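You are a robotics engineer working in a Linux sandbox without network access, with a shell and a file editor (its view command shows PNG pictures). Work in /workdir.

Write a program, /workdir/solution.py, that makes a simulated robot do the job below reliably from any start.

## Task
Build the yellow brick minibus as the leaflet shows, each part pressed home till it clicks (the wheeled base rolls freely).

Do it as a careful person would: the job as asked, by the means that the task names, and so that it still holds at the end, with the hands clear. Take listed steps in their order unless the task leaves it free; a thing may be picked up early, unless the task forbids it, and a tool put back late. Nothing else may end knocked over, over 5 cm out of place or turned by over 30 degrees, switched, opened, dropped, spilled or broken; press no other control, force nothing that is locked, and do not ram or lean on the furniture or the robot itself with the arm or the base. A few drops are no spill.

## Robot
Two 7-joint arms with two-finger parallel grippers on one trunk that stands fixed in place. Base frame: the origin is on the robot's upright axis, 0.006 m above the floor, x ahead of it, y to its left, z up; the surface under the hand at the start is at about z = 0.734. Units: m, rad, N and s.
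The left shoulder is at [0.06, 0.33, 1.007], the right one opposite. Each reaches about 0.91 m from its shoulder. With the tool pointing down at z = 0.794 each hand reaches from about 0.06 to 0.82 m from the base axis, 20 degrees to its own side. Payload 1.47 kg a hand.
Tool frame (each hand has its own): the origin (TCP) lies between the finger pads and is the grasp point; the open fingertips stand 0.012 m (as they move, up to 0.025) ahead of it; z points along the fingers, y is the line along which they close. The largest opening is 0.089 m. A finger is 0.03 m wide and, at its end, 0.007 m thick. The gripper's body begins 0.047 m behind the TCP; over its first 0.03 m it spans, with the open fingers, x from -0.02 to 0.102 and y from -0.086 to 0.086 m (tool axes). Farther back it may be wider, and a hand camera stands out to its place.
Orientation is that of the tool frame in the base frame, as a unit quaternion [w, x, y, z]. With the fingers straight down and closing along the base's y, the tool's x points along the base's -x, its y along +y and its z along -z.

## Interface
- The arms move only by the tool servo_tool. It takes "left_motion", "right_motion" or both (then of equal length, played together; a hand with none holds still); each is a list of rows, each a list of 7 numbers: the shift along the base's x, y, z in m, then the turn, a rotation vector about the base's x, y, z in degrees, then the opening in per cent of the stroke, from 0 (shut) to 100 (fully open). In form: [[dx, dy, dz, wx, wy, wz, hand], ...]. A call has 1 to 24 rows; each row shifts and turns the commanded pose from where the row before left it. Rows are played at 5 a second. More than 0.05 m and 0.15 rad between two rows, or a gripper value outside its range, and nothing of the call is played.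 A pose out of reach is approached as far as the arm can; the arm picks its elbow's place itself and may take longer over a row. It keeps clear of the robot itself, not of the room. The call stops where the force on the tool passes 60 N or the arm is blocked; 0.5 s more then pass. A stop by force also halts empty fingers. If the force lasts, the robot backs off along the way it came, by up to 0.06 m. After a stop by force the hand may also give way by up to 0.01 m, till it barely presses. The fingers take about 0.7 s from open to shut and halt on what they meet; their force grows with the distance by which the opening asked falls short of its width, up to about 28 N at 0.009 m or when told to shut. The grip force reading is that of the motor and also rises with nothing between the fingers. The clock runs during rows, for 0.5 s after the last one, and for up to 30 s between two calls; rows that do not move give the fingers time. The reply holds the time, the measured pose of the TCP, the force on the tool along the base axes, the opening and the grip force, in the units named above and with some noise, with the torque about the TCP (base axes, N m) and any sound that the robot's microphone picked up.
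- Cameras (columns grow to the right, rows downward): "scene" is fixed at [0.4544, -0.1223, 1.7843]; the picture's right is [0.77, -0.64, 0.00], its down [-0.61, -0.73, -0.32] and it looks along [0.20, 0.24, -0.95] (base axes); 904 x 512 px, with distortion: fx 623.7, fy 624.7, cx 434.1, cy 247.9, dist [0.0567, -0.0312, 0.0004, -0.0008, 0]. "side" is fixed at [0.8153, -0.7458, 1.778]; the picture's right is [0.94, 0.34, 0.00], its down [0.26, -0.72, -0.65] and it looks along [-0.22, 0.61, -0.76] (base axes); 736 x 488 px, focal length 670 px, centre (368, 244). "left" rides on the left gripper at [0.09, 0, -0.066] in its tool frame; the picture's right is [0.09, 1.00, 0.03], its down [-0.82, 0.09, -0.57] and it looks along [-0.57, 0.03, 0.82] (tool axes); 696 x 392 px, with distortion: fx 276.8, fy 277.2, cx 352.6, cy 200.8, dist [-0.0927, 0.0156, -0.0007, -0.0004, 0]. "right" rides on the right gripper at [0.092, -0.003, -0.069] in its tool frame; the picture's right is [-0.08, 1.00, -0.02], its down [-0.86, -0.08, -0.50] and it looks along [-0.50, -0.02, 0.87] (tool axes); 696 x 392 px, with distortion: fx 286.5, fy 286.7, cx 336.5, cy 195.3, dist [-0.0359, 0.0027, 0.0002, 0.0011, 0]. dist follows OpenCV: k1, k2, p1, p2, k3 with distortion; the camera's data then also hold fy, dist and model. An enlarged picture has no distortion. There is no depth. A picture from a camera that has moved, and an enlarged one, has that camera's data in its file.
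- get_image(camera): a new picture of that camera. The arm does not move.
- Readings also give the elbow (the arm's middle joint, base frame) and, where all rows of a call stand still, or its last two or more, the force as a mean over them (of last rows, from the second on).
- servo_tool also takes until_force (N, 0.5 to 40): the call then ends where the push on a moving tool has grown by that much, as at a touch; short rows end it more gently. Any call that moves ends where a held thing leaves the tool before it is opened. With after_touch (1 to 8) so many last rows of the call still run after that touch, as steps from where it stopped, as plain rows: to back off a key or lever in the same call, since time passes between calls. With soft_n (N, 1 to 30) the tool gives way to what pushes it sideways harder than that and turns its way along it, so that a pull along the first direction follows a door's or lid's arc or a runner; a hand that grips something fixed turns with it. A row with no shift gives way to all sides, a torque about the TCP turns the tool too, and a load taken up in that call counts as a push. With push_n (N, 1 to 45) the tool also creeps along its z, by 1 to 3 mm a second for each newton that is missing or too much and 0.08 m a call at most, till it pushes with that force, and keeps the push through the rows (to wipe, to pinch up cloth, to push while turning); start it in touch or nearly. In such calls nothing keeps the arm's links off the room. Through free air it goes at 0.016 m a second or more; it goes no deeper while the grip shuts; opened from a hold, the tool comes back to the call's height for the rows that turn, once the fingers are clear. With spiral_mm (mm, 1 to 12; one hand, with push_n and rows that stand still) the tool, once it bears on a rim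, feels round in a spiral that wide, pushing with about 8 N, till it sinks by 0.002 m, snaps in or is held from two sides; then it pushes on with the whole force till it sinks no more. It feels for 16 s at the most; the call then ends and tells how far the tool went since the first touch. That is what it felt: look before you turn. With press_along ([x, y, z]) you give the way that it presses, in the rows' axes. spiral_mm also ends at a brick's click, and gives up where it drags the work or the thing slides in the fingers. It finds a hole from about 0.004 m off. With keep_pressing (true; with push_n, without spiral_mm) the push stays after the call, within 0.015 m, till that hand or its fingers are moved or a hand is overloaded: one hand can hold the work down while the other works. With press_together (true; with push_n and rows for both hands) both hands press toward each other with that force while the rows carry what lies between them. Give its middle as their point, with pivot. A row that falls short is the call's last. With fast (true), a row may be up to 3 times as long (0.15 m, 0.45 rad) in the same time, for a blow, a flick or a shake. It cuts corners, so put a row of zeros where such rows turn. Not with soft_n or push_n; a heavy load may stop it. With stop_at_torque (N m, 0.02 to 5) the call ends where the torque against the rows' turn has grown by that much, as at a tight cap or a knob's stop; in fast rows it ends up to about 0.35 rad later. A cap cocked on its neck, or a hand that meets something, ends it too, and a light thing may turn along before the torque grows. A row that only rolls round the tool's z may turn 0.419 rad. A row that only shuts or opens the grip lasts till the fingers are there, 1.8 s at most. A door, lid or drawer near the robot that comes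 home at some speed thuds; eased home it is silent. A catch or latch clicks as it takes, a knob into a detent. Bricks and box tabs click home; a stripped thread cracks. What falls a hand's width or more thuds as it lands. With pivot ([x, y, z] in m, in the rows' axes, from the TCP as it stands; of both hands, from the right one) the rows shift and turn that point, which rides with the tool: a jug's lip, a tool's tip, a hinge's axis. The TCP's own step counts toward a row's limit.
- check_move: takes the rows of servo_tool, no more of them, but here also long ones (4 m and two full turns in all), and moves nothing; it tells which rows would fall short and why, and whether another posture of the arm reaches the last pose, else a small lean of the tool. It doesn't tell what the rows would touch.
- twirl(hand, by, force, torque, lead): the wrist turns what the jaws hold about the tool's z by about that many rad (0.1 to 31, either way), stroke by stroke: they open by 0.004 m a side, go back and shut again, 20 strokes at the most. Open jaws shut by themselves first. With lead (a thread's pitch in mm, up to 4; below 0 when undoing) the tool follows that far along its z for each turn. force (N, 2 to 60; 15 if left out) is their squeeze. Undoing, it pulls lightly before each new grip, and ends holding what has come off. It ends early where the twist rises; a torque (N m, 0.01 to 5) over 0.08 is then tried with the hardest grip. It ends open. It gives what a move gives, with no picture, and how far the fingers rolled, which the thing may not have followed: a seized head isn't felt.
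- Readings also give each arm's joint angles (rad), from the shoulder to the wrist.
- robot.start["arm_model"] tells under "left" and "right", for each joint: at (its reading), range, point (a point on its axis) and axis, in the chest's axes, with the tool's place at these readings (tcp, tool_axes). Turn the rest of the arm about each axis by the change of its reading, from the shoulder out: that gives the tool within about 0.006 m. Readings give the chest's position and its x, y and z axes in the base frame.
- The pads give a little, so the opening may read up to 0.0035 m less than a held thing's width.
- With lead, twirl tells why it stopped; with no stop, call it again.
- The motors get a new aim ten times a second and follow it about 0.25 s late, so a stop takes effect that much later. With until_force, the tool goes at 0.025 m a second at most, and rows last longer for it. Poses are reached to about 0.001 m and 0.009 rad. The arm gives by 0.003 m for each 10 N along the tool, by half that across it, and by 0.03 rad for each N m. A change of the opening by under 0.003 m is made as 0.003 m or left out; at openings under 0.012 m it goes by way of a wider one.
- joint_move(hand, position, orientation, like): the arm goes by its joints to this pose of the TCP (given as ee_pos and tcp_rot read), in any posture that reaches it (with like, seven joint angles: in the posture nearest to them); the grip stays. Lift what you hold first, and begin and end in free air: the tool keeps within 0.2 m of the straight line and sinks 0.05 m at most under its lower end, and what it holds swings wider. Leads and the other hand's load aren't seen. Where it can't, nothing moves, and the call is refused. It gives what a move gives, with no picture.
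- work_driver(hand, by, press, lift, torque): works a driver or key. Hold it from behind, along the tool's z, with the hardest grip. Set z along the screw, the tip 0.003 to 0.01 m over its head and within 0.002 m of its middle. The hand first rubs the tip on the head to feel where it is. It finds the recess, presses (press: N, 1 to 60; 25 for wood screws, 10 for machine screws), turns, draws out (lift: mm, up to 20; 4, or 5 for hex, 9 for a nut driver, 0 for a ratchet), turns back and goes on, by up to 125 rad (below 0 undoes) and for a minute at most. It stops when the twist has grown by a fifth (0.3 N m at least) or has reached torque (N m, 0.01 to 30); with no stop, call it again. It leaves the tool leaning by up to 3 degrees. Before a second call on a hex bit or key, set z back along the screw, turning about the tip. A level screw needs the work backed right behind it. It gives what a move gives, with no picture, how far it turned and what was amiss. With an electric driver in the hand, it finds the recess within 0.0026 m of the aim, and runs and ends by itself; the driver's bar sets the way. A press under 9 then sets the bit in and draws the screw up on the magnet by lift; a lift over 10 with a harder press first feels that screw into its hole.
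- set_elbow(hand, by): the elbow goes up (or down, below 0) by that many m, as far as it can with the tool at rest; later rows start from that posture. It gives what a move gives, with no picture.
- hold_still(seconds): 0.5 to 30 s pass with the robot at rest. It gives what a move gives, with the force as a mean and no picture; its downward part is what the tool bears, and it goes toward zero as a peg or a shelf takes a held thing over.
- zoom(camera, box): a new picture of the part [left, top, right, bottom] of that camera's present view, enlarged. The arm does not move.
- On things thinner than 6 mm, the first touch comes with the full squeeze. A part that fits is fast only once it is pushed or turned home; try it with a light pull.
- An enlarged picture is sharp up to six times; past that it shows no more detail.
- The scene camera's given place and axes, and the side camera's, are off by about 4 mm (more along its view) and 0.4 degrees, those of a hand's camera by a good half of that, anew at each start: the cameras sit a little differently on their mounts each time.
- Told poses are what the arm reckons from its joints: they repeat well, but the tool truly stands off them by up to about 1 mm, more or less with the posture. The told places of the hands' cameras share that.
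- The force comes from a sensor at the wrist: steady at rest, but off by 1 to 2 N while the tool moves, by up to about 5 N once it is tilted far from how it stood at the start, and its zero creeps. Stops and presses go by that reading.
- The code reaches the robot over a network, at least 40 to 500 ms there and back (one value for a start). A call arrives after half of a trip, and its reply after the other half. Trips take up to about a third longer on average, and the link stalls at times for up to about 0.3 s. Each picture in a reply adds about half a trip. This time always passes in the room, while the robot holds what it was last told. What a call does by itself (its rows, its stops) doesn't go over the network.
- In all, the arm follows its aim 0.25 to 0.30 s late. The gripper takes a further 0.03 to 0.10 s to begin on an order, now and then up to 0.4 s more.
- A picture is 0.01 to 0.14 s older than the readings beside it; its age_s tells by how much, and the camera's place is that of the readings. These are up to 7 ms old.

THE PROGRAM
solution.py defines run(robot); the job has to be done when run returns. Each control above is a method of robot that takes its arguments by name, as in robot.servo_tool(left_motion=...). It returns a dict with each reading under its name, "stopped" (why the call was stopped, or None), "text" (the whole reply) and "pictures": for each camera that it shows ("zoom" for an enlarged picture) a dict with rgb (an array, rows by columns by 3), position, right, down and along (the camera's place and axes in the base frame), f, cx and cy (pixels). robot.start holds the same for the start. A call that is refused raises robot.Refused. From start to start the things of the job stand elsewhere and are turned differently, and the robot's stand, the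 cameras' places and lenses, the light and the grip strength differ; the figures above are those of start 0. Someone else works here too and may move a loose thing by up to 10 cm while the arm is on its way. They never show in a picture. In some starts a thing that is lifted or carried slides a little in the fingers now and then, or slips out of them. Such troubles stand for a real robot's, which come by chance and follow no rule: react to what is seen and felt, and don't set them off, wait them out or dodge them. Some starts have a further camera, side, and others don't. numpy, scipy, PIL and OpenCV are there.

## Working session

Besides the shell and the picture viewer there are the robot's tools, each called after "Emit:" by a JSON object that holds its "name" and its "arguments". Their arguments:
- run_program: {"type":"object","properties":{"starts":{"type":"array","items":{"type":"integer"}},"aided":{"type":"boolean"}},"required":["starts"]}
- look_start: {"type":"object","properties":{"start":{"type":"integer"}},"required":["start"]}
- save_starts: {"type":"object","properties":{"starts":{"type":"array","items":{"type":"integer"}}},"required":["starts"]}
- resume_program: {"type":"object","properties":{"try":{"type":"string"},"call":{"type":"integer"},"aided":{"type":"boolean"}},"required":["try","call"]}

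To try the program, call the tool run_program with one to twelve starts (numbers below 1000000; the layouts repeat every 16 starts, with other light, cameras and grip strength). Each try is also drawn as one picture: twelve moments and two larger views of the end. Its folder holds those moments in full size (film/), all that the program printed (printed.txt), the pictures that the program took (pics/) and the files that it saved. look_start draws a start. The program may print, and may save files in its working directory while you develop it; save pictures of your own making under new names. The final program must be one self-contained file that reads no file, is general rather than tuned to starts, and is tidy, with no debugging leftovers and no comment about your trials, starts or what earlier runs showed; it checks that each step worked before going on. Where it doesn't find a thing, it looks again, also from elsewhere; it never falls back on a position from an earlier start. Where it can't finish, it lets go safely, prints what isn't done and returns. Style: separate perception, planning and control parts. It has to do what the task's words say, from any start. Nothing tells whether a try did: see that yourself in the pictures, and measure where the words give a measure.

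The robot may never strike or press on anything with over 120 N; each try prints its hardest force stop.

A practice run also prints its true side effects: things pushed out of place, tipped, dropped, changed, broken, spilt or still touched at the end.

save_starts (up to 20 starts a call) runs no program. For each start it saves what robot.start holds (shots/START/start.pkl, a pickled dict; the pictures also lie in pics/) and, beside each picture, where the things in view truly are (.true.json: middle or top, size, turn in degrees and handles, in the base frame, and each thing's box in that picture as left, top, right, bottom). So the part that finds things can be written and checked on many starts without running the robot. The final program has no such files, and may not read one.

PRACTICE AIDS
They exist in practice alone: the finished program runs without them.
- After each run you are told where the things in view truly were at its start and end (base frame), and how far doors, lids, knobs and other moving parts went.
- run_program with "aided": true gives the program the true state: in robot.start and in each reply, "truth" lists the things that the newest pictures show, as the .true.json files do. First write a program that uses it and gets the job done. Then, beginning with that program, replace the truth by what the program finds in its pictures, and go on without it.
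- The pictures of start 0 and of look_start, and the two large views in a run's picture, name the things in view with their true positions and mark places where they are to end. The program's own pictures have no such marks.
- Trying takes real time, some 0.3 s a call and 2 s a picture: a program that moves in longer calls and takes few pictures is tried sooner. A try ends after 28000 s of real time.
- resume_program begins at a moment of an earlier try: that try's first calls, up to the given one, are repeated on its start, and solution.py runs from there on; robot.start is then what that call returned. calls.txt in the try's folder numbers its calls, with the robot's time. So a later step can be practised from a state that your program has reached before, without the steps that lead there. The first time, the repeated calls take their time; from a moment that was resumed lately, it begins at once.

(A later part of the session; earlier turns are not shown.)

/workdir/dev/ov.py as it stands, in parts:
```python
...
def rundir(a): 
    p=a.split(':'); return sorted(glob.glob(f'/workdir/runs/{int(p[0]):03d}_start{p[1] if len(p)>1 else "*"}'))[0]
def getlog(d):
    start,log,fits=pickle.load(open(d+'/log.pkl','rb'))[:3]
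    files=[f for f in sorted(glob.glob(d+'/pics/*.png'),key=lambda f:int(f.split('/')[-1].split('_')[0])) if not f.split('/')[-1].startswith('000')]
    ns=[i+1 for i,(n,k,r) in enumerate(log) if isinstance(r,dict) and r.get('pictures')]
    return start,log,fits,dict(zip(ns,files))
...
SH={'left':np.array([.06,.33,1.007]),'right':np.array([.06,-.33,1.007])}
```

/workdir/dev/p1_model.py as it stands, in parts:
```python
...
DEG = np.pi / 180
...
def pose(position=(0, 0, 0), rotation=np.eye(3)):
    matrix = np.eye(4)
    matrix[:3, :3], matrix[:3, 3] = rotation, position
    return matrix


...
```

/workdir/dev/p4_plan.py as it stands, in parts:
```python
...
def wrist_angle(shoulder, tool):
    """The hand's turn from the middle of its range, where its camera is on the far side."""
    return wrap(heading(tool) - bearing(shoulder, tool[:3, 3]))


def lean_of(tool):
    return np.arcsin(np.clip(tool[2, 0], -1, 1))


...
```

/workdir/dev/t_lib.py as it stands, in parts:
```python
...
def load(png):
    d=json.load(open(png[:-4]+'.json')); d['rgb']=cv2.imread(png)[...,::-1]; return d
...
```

```bash
cd /workdir && grep -A32 "STEP 9" runs/024_start46/printed.txt | cut -c1-200 | head -34; grep -A22 "STEP 9" runs/024_start34/printed.txt | cut -c1-200 | head -24; grep -A32 "STEP 11" runs/024_start52/printed.txt | cut -c1-200 | head -34
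```

```text
367   615 STEP 9 white roof brick
367   615   pick left cost 5.1 direct True w 64 open 82 at [780.4 327.1 752.3] h34.6 t0.0 grasp [ 0.   8.3 18.5] h-90.0 t26.0
371   625   detect []
371   625   close 0.72 [-0.79  2.56  0.35][-0.   0.   0.2] up [0. 0. 1.]
371   625   pick left cost 5.1 direct True w 64 open 82 at [779.7 329.6 752.6] h34.7 t0.0 grasp [ 0.   8.3 18.5] h-90.0 t26.0
375   634   took w 63.5 err [ 0.22  0.18 -0.23][ 0.06  0.1  -0.38] F [0.  0.1 0.1]
378   640   sight q 0.77 0.69 off [ 2.59  1.22 36.71][-0.1  0.  -0.3] dheld [ 0.23 -0.14  0.29][0.1 0.1 0. ] bus [459.6  21.1 765.9] h91.3 t0.2 F [0.  0.1 0.1]
381   643   sight q 0.74 0.72 off [-0.08  0.34  6.99][-0.1 -0.3  0.3] dheld [-0.15  0.45 -0.05][ 0.2 -0.3  0. ] bus [459.4  20.9 765.8] h91.3 t0.2 F [-0.1  0.2 -0.4]
382   646    ! ['heard: pop'] stopped in row 6 (left hand): the force on the tool changed by as much as was asked; the commanded pose now lies on the row's line, as far along as the tool got
383   646   sight q 0.73 0.71 off [ 0.1  -0.33  4.4 ][ 0.2 -0.4 -0.3] dheld [ 0.34 -0.36 -0.19][ 0.  -0.3  0.1] bus [459.6  21.4 766. ] h91.3 t0.2 F [ 0.5 -0.1  0.5]
385   647   sight q 0.76 0.72 off [-0.04  0.93  6.61][ 0.4  0.3 -0.2] dheld [-0.16  0.57 -0.75][-0.1  0.3 -0.2] bus [459.6  21.3 766.2] h91.3 t0.3 F [ 0.3 -0.1  0. ]
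387   649   sight q 0.75 0.71 off [ 0.21 -0.48  4.22][-0.2  0.2  0.3] dheld [-0.25 -0.34  0.72][ 0. -0.  0.] bus [459.7  20.7 765.8] h91.3 t0.2 F [-0.1  0.   0.5]
389   650   sight q 0.75 0.72 off [0.12 0.47 7.29][-0.2  0.3 -0.2] dheld [-0.02 -0.02  0.6 ][ 0. -0.  0.] bus [459.5  20.6 765.7] h91.3 t0.2 F [-0.1  0.2  0.1]
391   653   sight q 0.73 0.72 off [0.1  0.26 4.29][-0.  -0.4  0.1] dheld [ 0.06 -0.16 -0.7 ][ 0.  -0.1 -0.1] bus [459.6  20.4 765.7] h91.3 t0.2 F [-0.1 -0.3  1.1]
393   654   sight q 0.75 0.73 off [0.9  0.24 6.88][-0.   0.3  0.1] dheld [ 0.16  0.03 -0.4 ][-0.1  0.1  0. ] bus [459.6  20.5 766. ] h91.3 t0.2 F [ 0.  -0.3  0. ]
395   656   sight q 0.75 0.74 off [ 0.9  -0.16  4.38][-0.   0.3  0.1] dheld [-0.09  0.17  0.59][ 0. -0. -0.] bus [459.7  20.4 765.8] h91.3 t0.2 F [-0.4  0.1  0.6]
397   658   sight q 0.74 0.72 off [-0.09  1.06  6.54][-0.1 -0.3  0.1] dheld [0.05 0.03 0.14][0.  0.1 0. ] bus [459.5  20.6 765.7] h91.3 t0.1 F [-0.1  0.1 -0.2]
399   660   sight q 0.72 0.71 off [0.07 0.15 4.31][-0.  -0.4  0. ] dheld [0.   0.2  0.06][ 0.1 -0.3  0. ] bus [459.3  19.9 765.6] h91.3 t0.2 F [-0.2  0.1  0.8]
401   661   sight q 0.76 0.71 off [0.06 0.87 7.06][ 0.5  0.3 -0.4] dheld [-0.05 -0.18 -0.53][-0.2  0.2 -0. ] bus [459.6  19.8 766. ] h91.3 t0.2 F [0.2 0.  0.1]
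403   663   sight q 0.75 0.73 off [0.19 0.28 4.43][-0.1  0.4  0.1] dheld [ 0.01 -0.39  0.36][ 0.1  0.1 -0. ] bus [459.6  18.9 765.6] h91.3 t0.2 F [-0.2  0.   0.6]
405   665   sight q 0.75 0.73 off [ 0.36 -1.15  6.73][-0.  -0.2  0.1] dheld [0.28 0.1  0.02][0.1 0.1 0. ] bus [459.6  18.9 765.7] h91.3 t0.2 F [-0.1 -0.1 -0.1]
407   667   sight q 0.75 0.75 off [ 0.71 -0.32  4.29][-0.1 -0.4  0.1] dheld [-0.42 -0.07  0.12][ 0.1 -0.3  0.1] bus [459.7  18.2 765.7] h91.3 t0.2 F [-0.1 -0.1  1. ]
409   668   sight q 0.75 0.72 off [0.22 0.22 7.58][-0.1  0.2 -0.4] dheld [-0.73  0.23  0.46][-0.2  0.2 -0.1] bus [459.7  17.9 765.3] h91.3 t0.2 F [-0.2  0.1  0.2]
411   671   sight q 0.74 0.72 off [ 0.15 -0.46  4.34][-0.2  0.1  0.1] dheld [ 0.8   0.2  -0.69][ 0.2 -0.1  0. ] bus [459.5  17.5 765.8] h91.3 t0.2 F [ 0.2 -0.1  0.8]
411   671 SETBACK the white brick does not find its studs
Setback: the white brick does not find its studs.
422   678   find_bus 0.5165675640106201 [459.7  17.7 762.8] h91.6 t0.7
422   678   detect ['yellow br 0.69', 'orange ro 0.71']
422   678   detect ['white bri 0.62 LYING', 'white bri 0.59 LYING', 'white bri 0.48 LYING', 'white bri 0.44 LYING', 'white bri 0.47 LYING', 'white bri 0.52 LYING', 'white bri 0.51 LYING', 'white bri 0
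424   715   SEATED q 0.78 0.77 [0.07 0.08 0.13][-0.1  0.  -0. ] bus [459.6  16.8 766.2] h91.3 t0.2 bonnet
424   715   SEATED q 0.64 0.77 [ 0.62 -0.87 22.97][-1.4 -0.8 -0.1] bus [459.6  16.8 766.2] h91.3 t0.2 right side window
424   715   SEATED q 0.13 0.77 [5.62 2.44 6.28][-0.5  0.1  8.7] bus [459.6  16.8 766.2] h91.3 t0.2 left side window
424   715   SEATED q 0.46 0.77 [-0.3   0.41 -0.12][0.6 0.5 0.3] bus [459.6  16.8 766.2] h91.3 t0.2 windscreen
498   808 STEP 9 white roof brick
498   808   pick left cost 3.1 direct True w 64 open 82 at [612.2 551.3 755.5] h6.4 t0.0 grasp [ 0.   7.  13.9] h90.0 t0.0
501   814   detect []
501   814   close 0.76 [-1.51  1.86  0.05][0.  0.  0.1] up [ 0. -0.  1.]
501   814   pick left cost 2.0 direct True w 64 open 74 at [610.7 553.1 755.5] h6.5 t0.0 grasp [ 0.   2.5 13.9] h90.0 t0.0
505   822   took w 63.6 err [-0.25  0.47 -0.19][ 0.25 -0.07  0.01] F [ 0.1 -0.1  0.1]
509   832   sight q 0.61 0.72 off [ 0.62 -1.86 39.44][ 0.2 -0.  -0.1] dheld [-0.78  0.22 -0.19][0.  0.2 0. ] bus [447.   49.6 773. ] h-90.8 t0.3 F [ 0.1  0.3 -0.4]
513   836   sight q 0.60 0.66 off [ 0.29 -0.83  6.63][-0.5 -0.1  0.4] dheld [0.55 0.13 0.07][ 0.  -0.2 -0.1] bus [447.1  49.4 773. ] h-90.7 t0.2 F [-0.3 -0.1 -0.2]
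514   838    ! ['heard: pop'] stopped in row 6 (left hand): the force on the tool changed by as much as was asked; the commanded pose now lies on the row's line, as far along as the tool got
515   838   sight q 0.62 0.66 off [-0.17  0.34  3.08][ 0.1  0.1 -0.2] dheld [0.22 0.14 0.08][-0.1  0.1  0.1] bus [447.1  48.9 773. ] h-90.7 t0.2 F [0.8 0.3 0.5]
515   838   PRESS 28
516   840      press [-1.   1.1 -4.   0.1  0.2 -0. ] [-0.1  0.3 -0.2 -0.2 -0.2 -0.1] [ 0.3   0.1   7.   -0.02  0.05 -0.02]
517   841      press [-1.2  0.8 -4.   0.2  0.3  0. ] [ 0.   0.  -0.5 -0.2  0.  -0. ] [ 0.    0.3  13.3  -0.04  0.02 -0.01]
518   842    ! ['heard: click, click'] None
518   842      press [-1.4  1.1 -4.   0.2  0.2 -0. ] [-0.4  0.3 -3.5 -0.  -0.   0.1] [ 1.8  -0.5  13.6  -0.03  0.22  0.05]
519   843      press [ 3.2 -2.6  8.5 -0.5 -0.7  0.1] [-0.7  0.5 -3.5 -0.  -0.   0.1] [0.6  0.   0.9  0.02 0.13 0.01]
523   847   SEATED q 0.73 0.75 [-0.16 -0.02 -0.31][ 0.1  0.6 -0.2] bus [446.7  49.1 773.4] h-90.8 t0.3 white roof brick
The white roof brick is on.
523   847 STEP 10 front roof brick
523   847   pick left cost 2.2 direct True w 64 open 74 at [525.  359.3 759.1] h64.1 t0.0 grasp [ -0.  -14.   16.9] h-90.0 t0.0
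526   852   detect []
526   852   close 0.74 [-1.08  1.36  0.43][-0.   0.   0.1] up [0. 0. 1.]
526   852   pick left cost 2.2 direct True w 64 open 74 at [524.  360.7 759.5] h64.1 t0.0 grasp [ -0.  -14.   16.9] h-90.0 t0.0
642  1117 STEP 11 roof light
642  1117   pick right cost 0.9 direct True w 32 open 50 at [ 664.  -152.3  755.9] h47.3 t0.0 grasp [ 0.   0.  21.5] h-45.0 t0.0
646  1125   detect []
646  1125   close 0.74 [1.05 0.12 0.4 ][0.  0.  0.7] up [ 0. -0.  1.]
646  1125   pick right cost 0.9 direct True w 32 open 50 at [ 665.  -152.1  756.3] h48.0 t0.0 grasp [ 0.   0.  21.5] h-45.0 t0.0
650  1132   took w 31.7 err [-0.15  0.36 -0.4 ][-0.   -0.   -0.11] F [-0.3  0.   0.2]
653  1137   sight q 0.57 0.73 off [ 0.68  0.58 18.8 ][ 0.1 -0.1 -0.9] dheld [-0.95  0.02  0.51][0.  0.6 0.2] bus [487.2  19.7 769.7] h-90.7 t0.1 F [-0.1 -0.3 -0.2]
656  1139   sight q 0.57 0.73 off [0.33 0.47 7.35][0.  0.1 0.1] dheld [ 0.39 -0.23 -0.12][ 0.  -0.2 -0.2] bus [487.3  19.9 769.7] h-90.7 t0.1 F [0.  0.6 0.4]
657  1141    ! ['heard: pop'] stopped in row 6 (right hand): the force on the tool changed by as much as was asked; the commanded pose now lies on the row's line, as far along as the tool got
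658  1141   sight q 0.61 0.73 off [ 0.1  -0.17  2.81][ 0.3 -0.   0.1] dheld [ 0.32  0.14 -0.02][-0.1  0.  -0. ] bus [487.7  20.8 769.8] h-90.7 t0.1 F [0.2 0.1 0.2]
658  1141   PRESS 28
659  1142      press [-1.2 -1.  -4.  -0.2  0.2 -0. ] [ 0.  -1.  -0.1 -0.2 -0.1 -0. ] [ 1.2  -0.1   5.5   0.01  0.03 -0.01]
660  1143    ! ['heard: click'] None
660  1143      press [-0.8 -0.4 -4.   0.   0.3  0. ] [ 0.1 -0.6 -2.9  0.   0.3 -0. ] [ 1.1  -0.1   7.9   0.01 -0.01 -0.03]
661  1144    ! ['heard: click'] None
661  1144      press [-0.9 -0.7 -4.  -0.2  0.   0. ] [ 0.  -0.9 -3.4  0.  -0.  -0. ] [-0.6  -0.1  11.7  -0.05 -0.05 -0.05]
662  1145      press [ 3.   1.1  8.6  0.3 -0.5 -0.1] [-0.3 -1.2 -3.2  0.  -0.  -0. ] [0.5  0.1  0.2  0.01 0.   0.01]
666  1149   SEATED q 0.66 0.74 [-0.03 -0.11 -0.34][0.1 0.1 0.1] bus [488.   19.7 769.7] h-90.8 t0.1 roof light
The roof light is on.
670  1156   SEATED q 0.84 0.77 [0.05 0.03 0.25][ 0.1 -0.1 -0.1] bus [488.1  18.3 768.9] h-91.3 t0.4 bonnet
670  1156   SEATED q 0.72 0.77 [-0.3  -0.03 -0.25][ 0.1  0.2 -0.1] bus [488.1  18.3 768.9] h-91.3 t0.4 rear roof brick
670  1156   SEATED q 0.68 0.77 [0.2  0.23 0.34][ 0.5 -0.1 -0.2] bus [488.1  18.3 768.9] h-91.3 t0.4 white roof brick
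670  1156   SEATED q 0.75 0.77 [-0.13  0.   -0.34][0.  0.1 0.2] bus [488.1  18.3 768.9] h-91.3 t0.4 roof light
672  1161   SEATED q 0.85 0.73 [-0.1   0.01  0.16][-0.   0.2  0.2] bus [488.8  19.1 768.7] h-91.3 t0.1 bonnet
672  1161   SEATED q 0.73 0.73 [0.13 0.12 0.28][ 0.  -0.1 -0.1] bus [488.8  19.1 768.7] h-91.3 t0.1 rear roof brick
672  1161   SEATED q 0.69 0.73 [0.07 0.09 0.3 ][-0.  -0.1  0.1] bus [488.8  19.1 768.7] h-91.3 t0.1 white roof brick
672  1161   SEATED q 0.72 0.73 [-0.07 -0.23 -0.51][-0.   0.2  0.1] bus [488.8  19.1 768.7] h-91.3 t0.1 roof light
672  1161   CHECKED 12 clicks 12 missing []
The minibus is built.
real 1775 cpu 223
                                                                                                                                                                                                        
```

```bash
cd /workdir/dev && python3 ov.py 24:46 381 383 411 424 -r
```

```text
(no output)
```

View /workdir/pics/m.png

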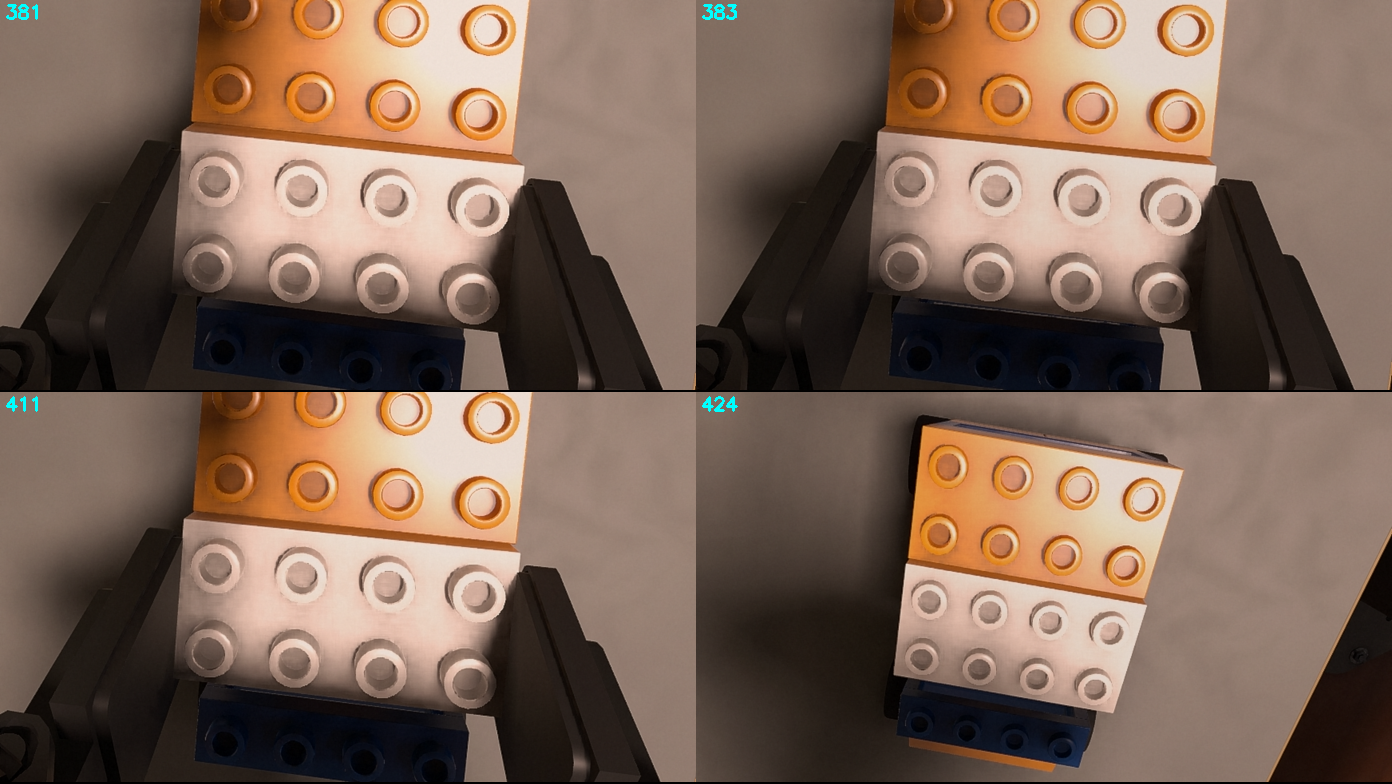

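```bash
cd /workdir && ls shots | head -3; python3 -c "
import json,glob
f=sorted(glob.glob('shots/*/pics/*scene*.true.json'))[0]; d=json.load(open(f)); print(json.dumps(d)[:900])"; grep -n "" runs/024_start46/calls.txt | sed -n '365,386p' | cut -c1-120; cd dev;  python3 ov.py 24:46 426 422 -r
```

```text
0
1
10
{"time_s": 0.0, "things": [{"name": "dark grey wheeled base", "centre": [0.63, 0.183, 0.752], "size": [0.128, 0.09, 0.036], "yaw": -72.0, "tilt": 0, "foot_top_z": [0.734, 0.77], "box": [359, 207, 441, 275]}, {"name": "yellow two-by-four brick", "centre": [0.804, -0.136, 0.75], "size": [0.064, 0.032, 0.023], "yaw": -51.0, "tilt": 0, "foot_top_z": [0.738, 0.761], "box": [578, 305, 621, 333]}, {"name": "yellow two-by-four brick", "centre": [0.557, 0.521, 0.75], "size": [0.064, 0.032, 0.023], "yaw": -7.0, "tilt": 0, "foot_top_z": [0.738, 0.761], "box": [257, 117, 275, 140]}, {"name": "white two-by-four brick", "centre": [0.665, 0.002, 0.75], "size": [0.064, 0.032, 0.023], "yaw": 59.0, "tilt": 0, "foot_top_z": [0.738, 0.761], "box": [471, 288, 496, 329]}, {"name": "yellow two-by-four sloped brick", "centre": [0.703, 0.508, 0.75], "size": [0.032, 0.064, 0.023], "yaw": 50.0, "tilt": 0, "foot_to
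365:365 613.1 s servo_tool
366:366 615.2 s joint_move
367:367 616.9 s servo_tool
368:368 620.3 s joint_move
369:369 624.6 s servo_tool
370:370 624.8 s zoom
371:371 627.6 s servo_tool
372:372 630.5 s servo_tool
373:373 631.6 s servo_tool
374:374 633.5 s servo_tool
375:375 635.6 s servo_tool
376:376 639.7 s servo_tool
377:377 639.9 s zoom
378:378 642.4 s servo_tool
379:379 643.4 s servo_tool
380:380 643.6 s zoom
381:381 645.6 s servo_tool
382:382 645.8 s zoom
383:383 647.0 s servo_tool
384:384 647.1 s zoom
385:385 649.2 s servo_tool
386:386 649.4 s zoom
```

View /workdir/runs/024_start50/film.png

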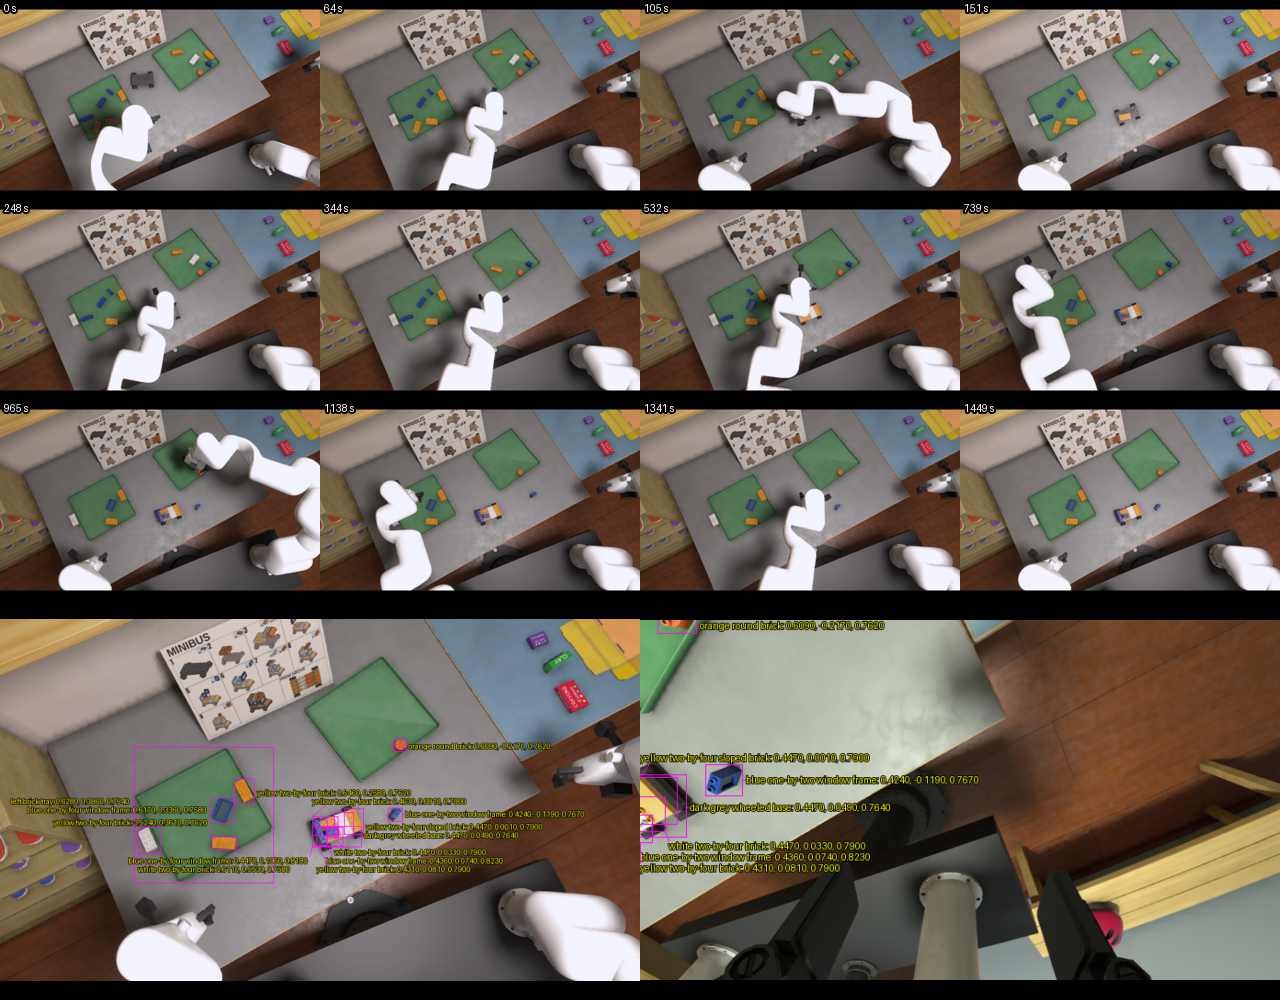

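```bash
cd /workdir/dev && cat > lg.py <<'E'
"""lg.py RUN:START a b: calls a..b"""
import sys; A=sys.argv[1:]; sys.argv=['x']
from ov import *
np.set_printoptions(precision=3,suppress=True,linewidth=200)
start,log,fits,files=getlog(rundir(A[0]))
for j in range(int(A[1])-1,int(A[2])):
    n,k,r=log[j]
    if not isinstance(r,dict): print(j+1,n,'REFUSED',r,{a:np.round(b,3).tolist() if not isinstance(b,str) else b for a,b in k.items()}); continue
    s=[x for x in k if 'motion' in x]; sd=s[0].split('_')[0] if s else k.get('hand')
    if not sd: print(j+1,n,k); continue
    w,x,y,z=r[sd+'_tcp_rot']; T=pose(r[sd+'_ee_pos'],Rotation.from_quat([x,y,z,w]).as_matrix())
    print(j+1,r['time_s'],n[:5],sd[0],len(k[s[0]]) if s else '',np.sum(k[s[0]],0)[:3] if s else '','->',T[:3,3],f'a{wrist_angle(SH[sd],T)/DEG:.0f} L{lean_of(T)/DEG:.0f}',r[sd+'_grip_width'],r[sd+'_force'],np.round(r[sd+'_joint angles'],2).tolist() if '-j' in A else '',r.get('heard') or '',(r.get('stopped') or '')[:200])
E
python3 lg.py 24:50 546 553 -j; python3 lg.py 24:46 153 156; python3 lg.py 24:52 383 391 -j
```

```text
546 1011.0 servo r 6 [ 0.127  0.082 -0.015] -> [ 0.739 -0.24   0.904] a-76 L30 0.089 [0.1, 0.2, 0.5] [0.21, 0.79, 0.13, 1.16, -0.65, 1.24, 1.73]  
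547 zoom {'camera': 'right', 'box': [155, 0, 519, 361]}
548 1012.5 servo r 2 [0.    0.    0.062] -> [ 0.739 -0.24   0.966] a-76 L30 0.089 [0.1, 0.4, 0.3] [0.23, 0.76, 0.13, 1.04, -0.62, 1.36, 1.66]  
549 1015.4 joint r   -> [ 0.321 -0.457  1.02 ] a0 L-0 0.089 [-0.2, 0.1, 0.9] [-0.44, -0.65, -0.01, 2.46, -0.0, 1.34, -0.0]  
550 1019.2 servo l 15 [ 0.26   0.156 -0.103] -> [0.582 0.613 0.916] a-73 L15 0.089 [-0.4, -0.1, 0.5] [-0.44, 0.42, -0.18, 1.66, 0.39, 1.04, -1.57]  
551 zoom {'camera': 'left', 'box': [156, 0, 562, 312]}
552 1021.5 servo l 5 [ 0.135  0.035 -0.015] -> [0.714 0.646 0.897] a-75 L29 0.089 [-1.4, -2.3, -0.5] [-0.58, 0.95, -0.04, 0.9, 0.56, 1.23, -1.61]  stopped in row 5 (left hand): the force on the tool passed its limit at 102 N (the readings are from after the stop); the commanded pose is now the measured one
553 zoom {'camera': 'left', 'box': [159, 0, 577, 336]}
153 zoom {'camera': 'left', 'box': [286, 90, 506, 235]}
154 278.0 servo l 2 [0.    0.    0.059] -> [0.442 0.023 0.958] a46 L0 0.0889 [0.1, 0.3, -0.5]   
155 280.6 joint l   -> [0.322 0.455 1.02 ] a0 L-0 0.0889 [0.1, 0.2, -0.2]   
156 servo_tool REFUSED row 2 steps farther than a row can; nothing moved {'right_motion': [[0.01, 0.015, -0.007, 0.001, 0.004, 4.58, 100.0], [0.021, 0.031, -0.013, 0.001, 0.008, 8.864, 100.0], [0.021, 0.031, -0.013, -0.001, 0.008, 8.351, 100.0], [0.021, 0.031, -0.013, -0.002, 0.008, 7.756, 100.0], [0.021, 0.031, -0.013, -0.003, 0.008, 7.142, 100.0], [0.021, 0.031, -0.013, -0.004, 0.007, 6.552, 100.0], [0.021, 0.031, -0.013, -0.005, 0.007, 6.01, 100.0], [0.021, 0.031, -0.013, -0.005, 0.006, 5.526, 100.0], [0.021, 0.031, -0.013, -0.006, 0.006, 5.103, 100.0], [0.021, 0.031, -0.013, -0.006, 0.005, 4.737, 100.0], [0.021, 0.031, -0.013, -0.007, 0.005, 4.422, 100.0], [0.021, 0.031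, -0.013, -0.007, 0.004, 4.151, 100.0], [0.021, 0.031, -0.013, -0.007, 0.004, 3.918, 100.0], [0.021, 0.031, -0.013, -0.007, 0.003, 3.717, 100.0], [0.01, 0.015, -0.007, -0.004, 0.001, 1.792, 100.0]]}
383 655.5 servo r 2 [-0.    -0.001 -0.005] -> [ 0.577 -0.081  0.791] a-75 L-28 0.0336 [-0.2, 0.1, -0.2] [-0.0, 0.75, 0.38, 1.58, 0.22, 1.06, 1.04]  
384 656.5 servo r 1 [0. 0. 0.] -> [ 0.577 -0.081  0.791] a-75 L-28 0.0156 [-0.1, 0.1, -0.2] [-0.0, 0.75, 0.38, 1.58, 0.22, 1.06, 1.04]  
385 661.5 servo r 5 [0.    0.    0.106] -> [ 0.577 -0.08   0.898] a-75 L-28 0.0156 [0.1, -0.2, -0.8] [-0.02, 0.6, 0.4, 1.5, 0.24, 1.28, 1.1]  
386 666.7 servo r 23 [-0.202  0.267 -0.   ] -> [0.38  0.178 0.898] a-63 L58 0.0156 [0.1, 0.2, -0.8] [1.06, 0.48, 0.29, 1.85, -1.34, 1.17, 2.21]  
387 667.7 servo r 2 [0.   0.   0.06] -> [0.38  0.178 0.958] a-63 L58 0.0156 [-0.4, 0.2, -0.8] [1.04, 0.38, 0.31, 1.83, -1.26, 1.2, 2.09]  
388 668.5 joint r   -> [0.374 0.186 0.957] a-63 L60 0.0156 [-0.2, 0.1, -1.0] [1.07, 0.4, 0.3, 1.83, -1.31, 1.22, 2.12]  
389 669.3 servo r 2 [ 0.   -0.   -0.06] -> [0.374 0.186 0.947] a-63 L60 0.0156 [-0.4, 0.5, -0.7] [1.07, 0.42, 0.3, 1.83, -1.32, 1.22, 2.14]  
390 678.0 servo r 24 [ 0.017  0.002 -0.03 ] -> [0.391 0.188 0.916] a31 L6 0.0156 [0.2, 0.5, -0.5] [0.4, 0.59, 0.75, 1.57, -0.4, 1.06, -0.31]  
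391 679.3 servo r 15 [ 0.01   0.001 -0.019] -> [0.394 0.188 0.91 ] a48 L-4 0.0 [-0.2, 0.1, 0.0] [0.52, 0.71, 0.72, 1.36, -0.51, 1.31, -0.55] thud stopped in row 5 (right hand): the held thing left the tool; the commanded pose is now the measured one
```

```bash
cd /workdir && ls shots; python3 - <<'E'
import cv2,glob,numpy as np
ims=[]
for s in range(16):
    f=glob.glob(f'shots/{s}/pics/*scene.png')
    im=cv2.resize(cv2.imread(f[0]),(452,256),interpolation=cv2.INTER_AREA); cv2.putText(im,str(s),(5,20),0,0.7,(0,255,255),2); ims.append(im)
cv2.imwrite('pics/m.png',np.vstack([np.hstack(ims[i:i+4]) for i in range(0,16,4)]))
import json
for s in range(16):
    T={}
    for f in glob.glob(f'shots/{s}/pics/*.true.json'):
        for t in json.load(open(f))['things']: T[(t['name'],tuple(t.get('centre',t.get('top',[]))))]=t
    ys=[t['centre'][1] for t in T.values() if 'brick' in t['name'] and 'tray' not in t['name'] or 'window' in t['name']]
    print(s,min(ys),max(ys),[(t['name'],t.get('centre'),t.get('size')) for t in T.values() if not any(w in t['name'] for w in ('two-by','window','wheel','round'))][:6])
E
```

```text
0
1
10
11
12
13
14
15
2
3
4
5
6
7
8
9
0 -0.209 0.521 []
1 -0.265 0.536 [('left brick tray', [0.668, 0.43, 0.747], [0.3, 0.285, 0.016])]
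2 -0.311 0.553 [('crayons', [0.563, -0.743, 0.755], [0.088, 0.052, 0.018]), ('clay', [0.675, -0.75, 0.764], [0.07, 0.036, 0.021]), ('left brick tray', [0.628, 0.386, 0.754], [0.3, 0.285, 0.016])]
3 -0.332 0.423 [('right brick tray', [0.703, -0.241, 0.756], [0.3, 0.285, 0.016])]
4 -0.26 0.468 [('left brick tray', [0.678, 0.376, 0.751], [0.3, 0.285, 0.016])]
5 -0.294 0.529 []
6 -0.425 0.37 [('left brick tray', [0.593, -0.315, 0.753], [0.3, 0.285, 0.016])]
7 -0.31 0.47 [('right brick tray', [0.617, -0.242, 0.751], [0.3, 0.285, 0.016])]
8 -0.327 0.459 [('right brick tray', [0.728, -0.26, 0.744], [0.3, 0.285, 0.016])]
9 -0.413 0.425 [('crayons', [0.534, -0.818, 0.761], [0.088, 0.052, 0.018])]
10 -0.399 0.448 []
11 -0.314 0.507 [('left brick tray', [0.628, -0.225, 0.74], [0.3, 0.285, 0.016])]
12 -0.36 0.34 [('right brick tray', [0.682, 0.277, 0.74], [0.3, 0.285, 0.016]), ('crayons', [0.572, -0.825, 0.741], [0.088, 0.052, 0.018])]
13 -0.308 0.427 [('right brick tray', [0.605, -0.26, 0.758], [0.3, 0.285, 0.016])]
14 -0.306 0.486 [('left brick tray', [0.707, -0.21, 0.747], [0.3, 0.285, 0.016])]
15 -0.183 0.525 [('left brick tray', [0.709, 0.44, 0.757], [0.3, 0.285, 0.016]), ('crayons', [0.585, -0.671, 0.758], [0.088, 0.052, 0.018])]
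```

View /workdir/pics/m.png

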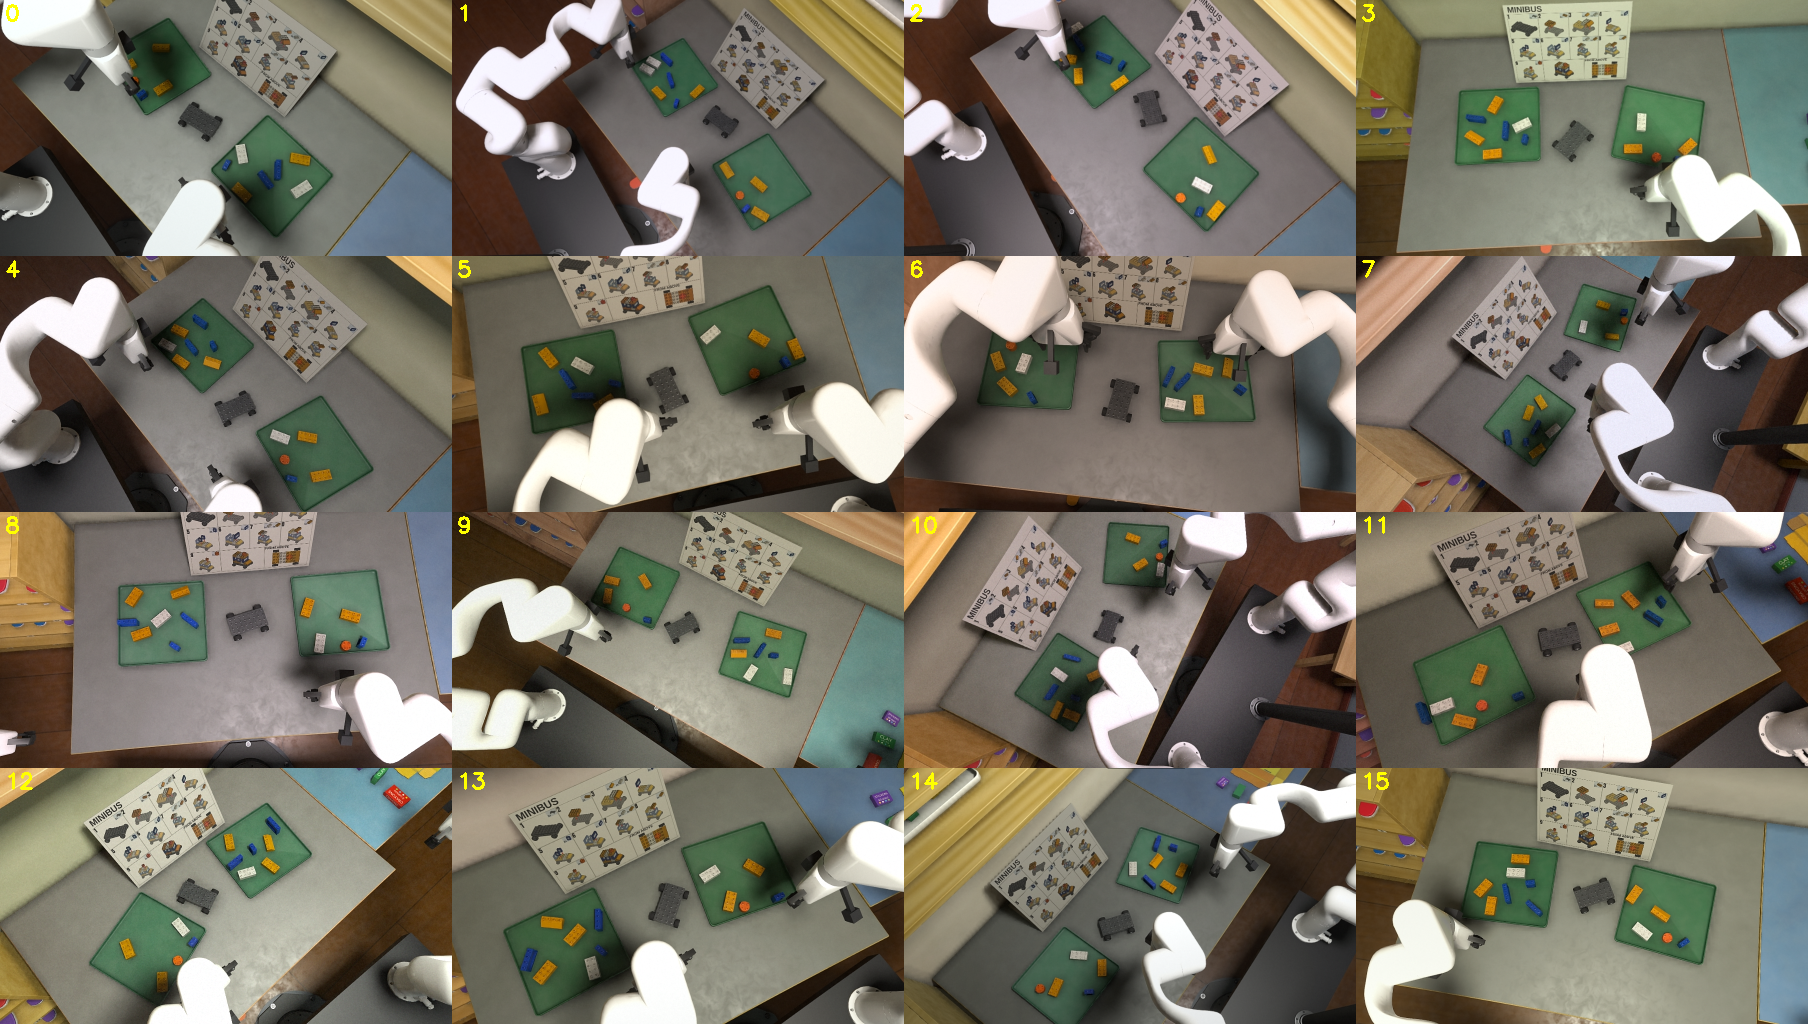

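```bash
cd /workdir && grep -c "heard: pop" runs/02[1-4]_*/printed.txt | grep -v ":0"; grep -A22 "STEP 2" runs/024_start39/printed.txt | cut -c1-220 | head -24; echo; grep -B8 -A3 "SETBACK.*does not show" runs/024_start50/printed.txt | cut -c1-220; echo; grep -B6 -A4 "SETBACK.*get hold" runs/024_start46/printed.txt | cut -c1-220; grep -A3 "129.*STEP 2" runs/024_start46/printed.txt | cut -c1-200; cd dev; python3 ov.py 24:39 170 172 180 195; cp ../pics/m.png ../pics/m1.png; python3 ov.py 24:50 190 199 202 204
```

```text
runs/024_start34/printed.txt:1
runs/024_start46/printed.txt:1
runs/024_start52/printed.txt:1
157   276 STEP 2 white floor brick
157   276   pick right cost 0.8 direct True w 64 open 82 at [ 660.9 -145.2  758.2] h108.9 t0.0 grasp [ 0.   2.5 13.9] h-90.0 t0.0
161   284   detect []
161   284   close 0.71 [ 0.52 -0.4  -0.48][ 0. -0. -0.] up [-0. -0.  1.]
161   284   pick right cost 0.8 direct True w 64 open 82 at [ 661.4 -145.6  757.7] h108.9 t0.0 grasp [ 0.   2.5 13.9] h-90.0 t0.0
165   294   took w 63.7 err [-0.23 -0.    0.69][-0.3   0.41  0.01] F [-0.3 -0.2 -0.1]
168   299   sight q 0.57 0.69 off [ 1.95 -1.21 60.81][-0.2  0.2  0.4] dheld [ 0.17  0.38 -0.17][-0.1  0.1  0.1] bus [448.6  33.8 770.7] h-90.4 t0.1 F [-0.1  0.4 -0.4]
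171   304   sight q 0.50 0.72 off [-0.17 -0.79  7.8 ][-0.   0.  -0.2] dheld [ 0.   -0.28  0.21][-0.   0.2 -0. ] bus [448.5  34.  770.4] h-90.3 t0.1 F [-0.2 -0.5  0.5]
173   306   sight q 0.50 0.74 off [ 0.04 -0.03  3.37][ 0.1 -0.2  0. ] dheld [ 0.29  0.16 -0.1 ][ 0.1 -0.3 -0.1] bus [448.3  34.6 770.8] h-90.3 t0.1 F [ 0.  -0.3  0.2]
173   306   PRESS 30.21322685529434
174   308      press [-1.3 -1.2 -4.  -0.1  0.2  0. ] [ 0.1 -0.6 -0.4  0.2 -0.   0.2] [ 1.   -0.1   5.6   0.06 -0.02  0.05]
175   309      press [-0.9 -0.7 -4.  -0.2  0.2 -0.1] [ 0.3  0.7 -0.2  0.2 -0.1  0.2] [ 0.1  -0.2  12.2   0.06  0.05 -0.01]
176   310      press [-1.4 -1.7 -4.  -0.3  0.3 -0.1] [ 0.3  0.4 -0.7 -0.1 -0.1  0.2] [ 0.3   0.1  17.7   0.03  0.03  0.  ]
177   311      press [-1.3 -1.4 -4.  -0.1  0.3 -0.1] [ 0.2 -2.1 -4.1 -0.3  0.   0.2] [ 2.8  -0.   17.7   0.03  0.02  0.06]
178   312      press [-0.2  0.4 -4.   0.1  0.2 -0.1] [ 0.3 -2.  -8.4 -0.4  0.1  0.2] [ 1.3  -0.   17.9  -0.22 -0.16  0.05]
179   313      press [ 5.4  2.7 11.6  0.4 -1.1  0.5] [ 0.1 -2.4 -8.4 -0.4  0.1  0.6] [-0.6  -0.2   2.4  -0.1   0.2  -0.04]
180   313 SETBACK the white brick does not show in the hand
Setback: the white brick does not show in the hand.
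193   321   find_bus 0.518681761401281 [447.9  32.2 768.9] h-89.6 t0.2
193   321   detect ['yellow br 0.72', 'yellow sl 0.72', 'white bri 0.68', 'wide wind 0.67', 'wide wind 0.65', 'small win 0.69', 'orange ro 0.68', 'small win 0.65']
193   321   detect ['yellow br 0.74 LYING', 'white bri 0.64 LYING', 'white bri 0.63 LYING', 'white bri 0.59 LYING', 'white bri 0.64 LYING', 'white bri 0.62 LYING', 'white bri 0.61 LYING', 'white bri 0.55 LYING', 'white b
195   359   SEATED q 0.67 0.75 [-0.6  -0.17 -0.78][-0.1  0.3  0. ] bus [447.4  33.  770.3] h-89.4 t0.2 right floor brick
195   359   SEATED q 0.63 0.75 [0.14 0.   0.16][-0.  -0.1  0.1] bus [447.4  33.  770.3] h-89.4 t0.2 left floor brick
--

186   349 STEP 3 bonnet
186   349   pick right cost 3.6 direct True w 64 open 82 at [682.6 -98.8 759.5] h-127.6 t0.0 grasp [ 0.   2.5 13.9] h-90.0 t0.0
191   362   detect ['orange ro 0.70']
191   362   close 0.80 [ 0.43 -0.11  0.39][ 0. -0.  0.] up [-0.  0.  1.]
191   362   pick right cost 3.6 direct True w 64 open 82 at [683.  -98.9 759.9] h-127.6 t0.0 grasp [ 0.   2.5 13.9] h-90.0 t0.0
195   371   took w 63.7 err [ 0.12  0.3  -0.06][-0.15 -0.07 -0.02] F [0.  0.4 0. ]
198   375   sight q 0.66 0.69 off [ 4.39  0.51 37.88][ 0.2 -0.2 -0.4] dheld [-0.14  0.51  0.03][ 0.  -0.1  0. ] bus [446.9  51.9 772.9] h-90.2 t0.1 F [ 0.   0.2 -0.2]
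202   380   sight q 0.64 0.55 off [-16.37   0.15  -0.  ][0.2 0.8 0.2] dheld [16.43 -0.13  7.34][-0.3  0.9  0.2] bus [446.7  52.  773. ] h-90.3 t0.2 F [-0.2  0.3  0. ]
204   384 SETBACK the yellow slope does not show in the hand
Setback: the yellow slope does not show in the hand.
204   384   staging [ 448. -120.  756.] h118.2 t0.3 up [-0.01  0.    1.  ]
222   404   detect ['yellow br 0.73', 'yellow br 0.74', 'white bri 0.70', 'wide wind 0.71', 'wide wind 0.68', 'yellow sl 0.73', 'small win 0.74', 'orange ro 0.72', 'small win 0.75']

The left floor brick is on.
111   201 STEP 2 white floor brick
111   201   pick left cost 1.4 direct True w 64 open 82 at [716.7 304.1 752.3] h31.8 t0.0 grasp [ 0.   2.5 13.9] h-90.0 t0.0
113   204   detect []
113   204   close 0.68 [-0.54  1.91  1.07][0.  0.  0.3] up [0. 0. 1.]
113   204   pick left cost 1.4 direct True w 64 open 82 at [716.2 306.  753.4] h32.1 t0.0 grasp [ 0.   2.5 13.9] h-90.0 t0.0
116   211 SETBACK the fingers did not get hold of the white brick
Setback: the fingers did not get hold of the white brick.
125   215   detect ['yellow br 0.70', 'yellow br 0.69', 'white bri 0.70', 'white bri 0.68', 'yellow sl 0.71', 'wide wind 0.68', 'small win 0.72', 'wide wind 0.68', 'orange ro 0.72', 'small win 0.67']
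125   215   detect []
127   228   SEATED q 0.83 0.81 [ 0.09 -0.17 -0.29][-0.3 -0.1 -0. ] bus [456.   25.  766.3] h89.7 t0.3 right floor brick
129   232 STEP 2 white floor brick
129   232   pick right cost 4.7 direct True w 64 open 82 at [ 777.5 -121.8  751.9] h127.3 t0.0 grasp [ 0.   3.3 21.5] h-90.0 t26.0
133   240   detect ['yellow sl 0.61', 'small win 0.49']
133   240   close 0.63 [0.94 1.22 1.25][-0.  -0.   0.3] up [-0. -0.  1.]Traceback (most recent call last):
  File "/workdir/dev/ov.py", line 18, in <module>
    p=getpic(files,fits,n); its=[]
  File "/workdir/dev/ov.py", line 11, in getpic
    p=Picture(load(files[n]),np.eye(4))
                   ~~~~~^^^
KeyError: 170
Traceback (most recent call last):
  File "/workdir/dev/ov.py", line 18, in <module>
    p=getpic(files,fits,n); its=[]
  File "/workdir/dev/ov.py", line 11, in getpic
    p=Picture(load(files[n]),np.eye(4))
                   ~~~~~^^^
KeyError: 190
```

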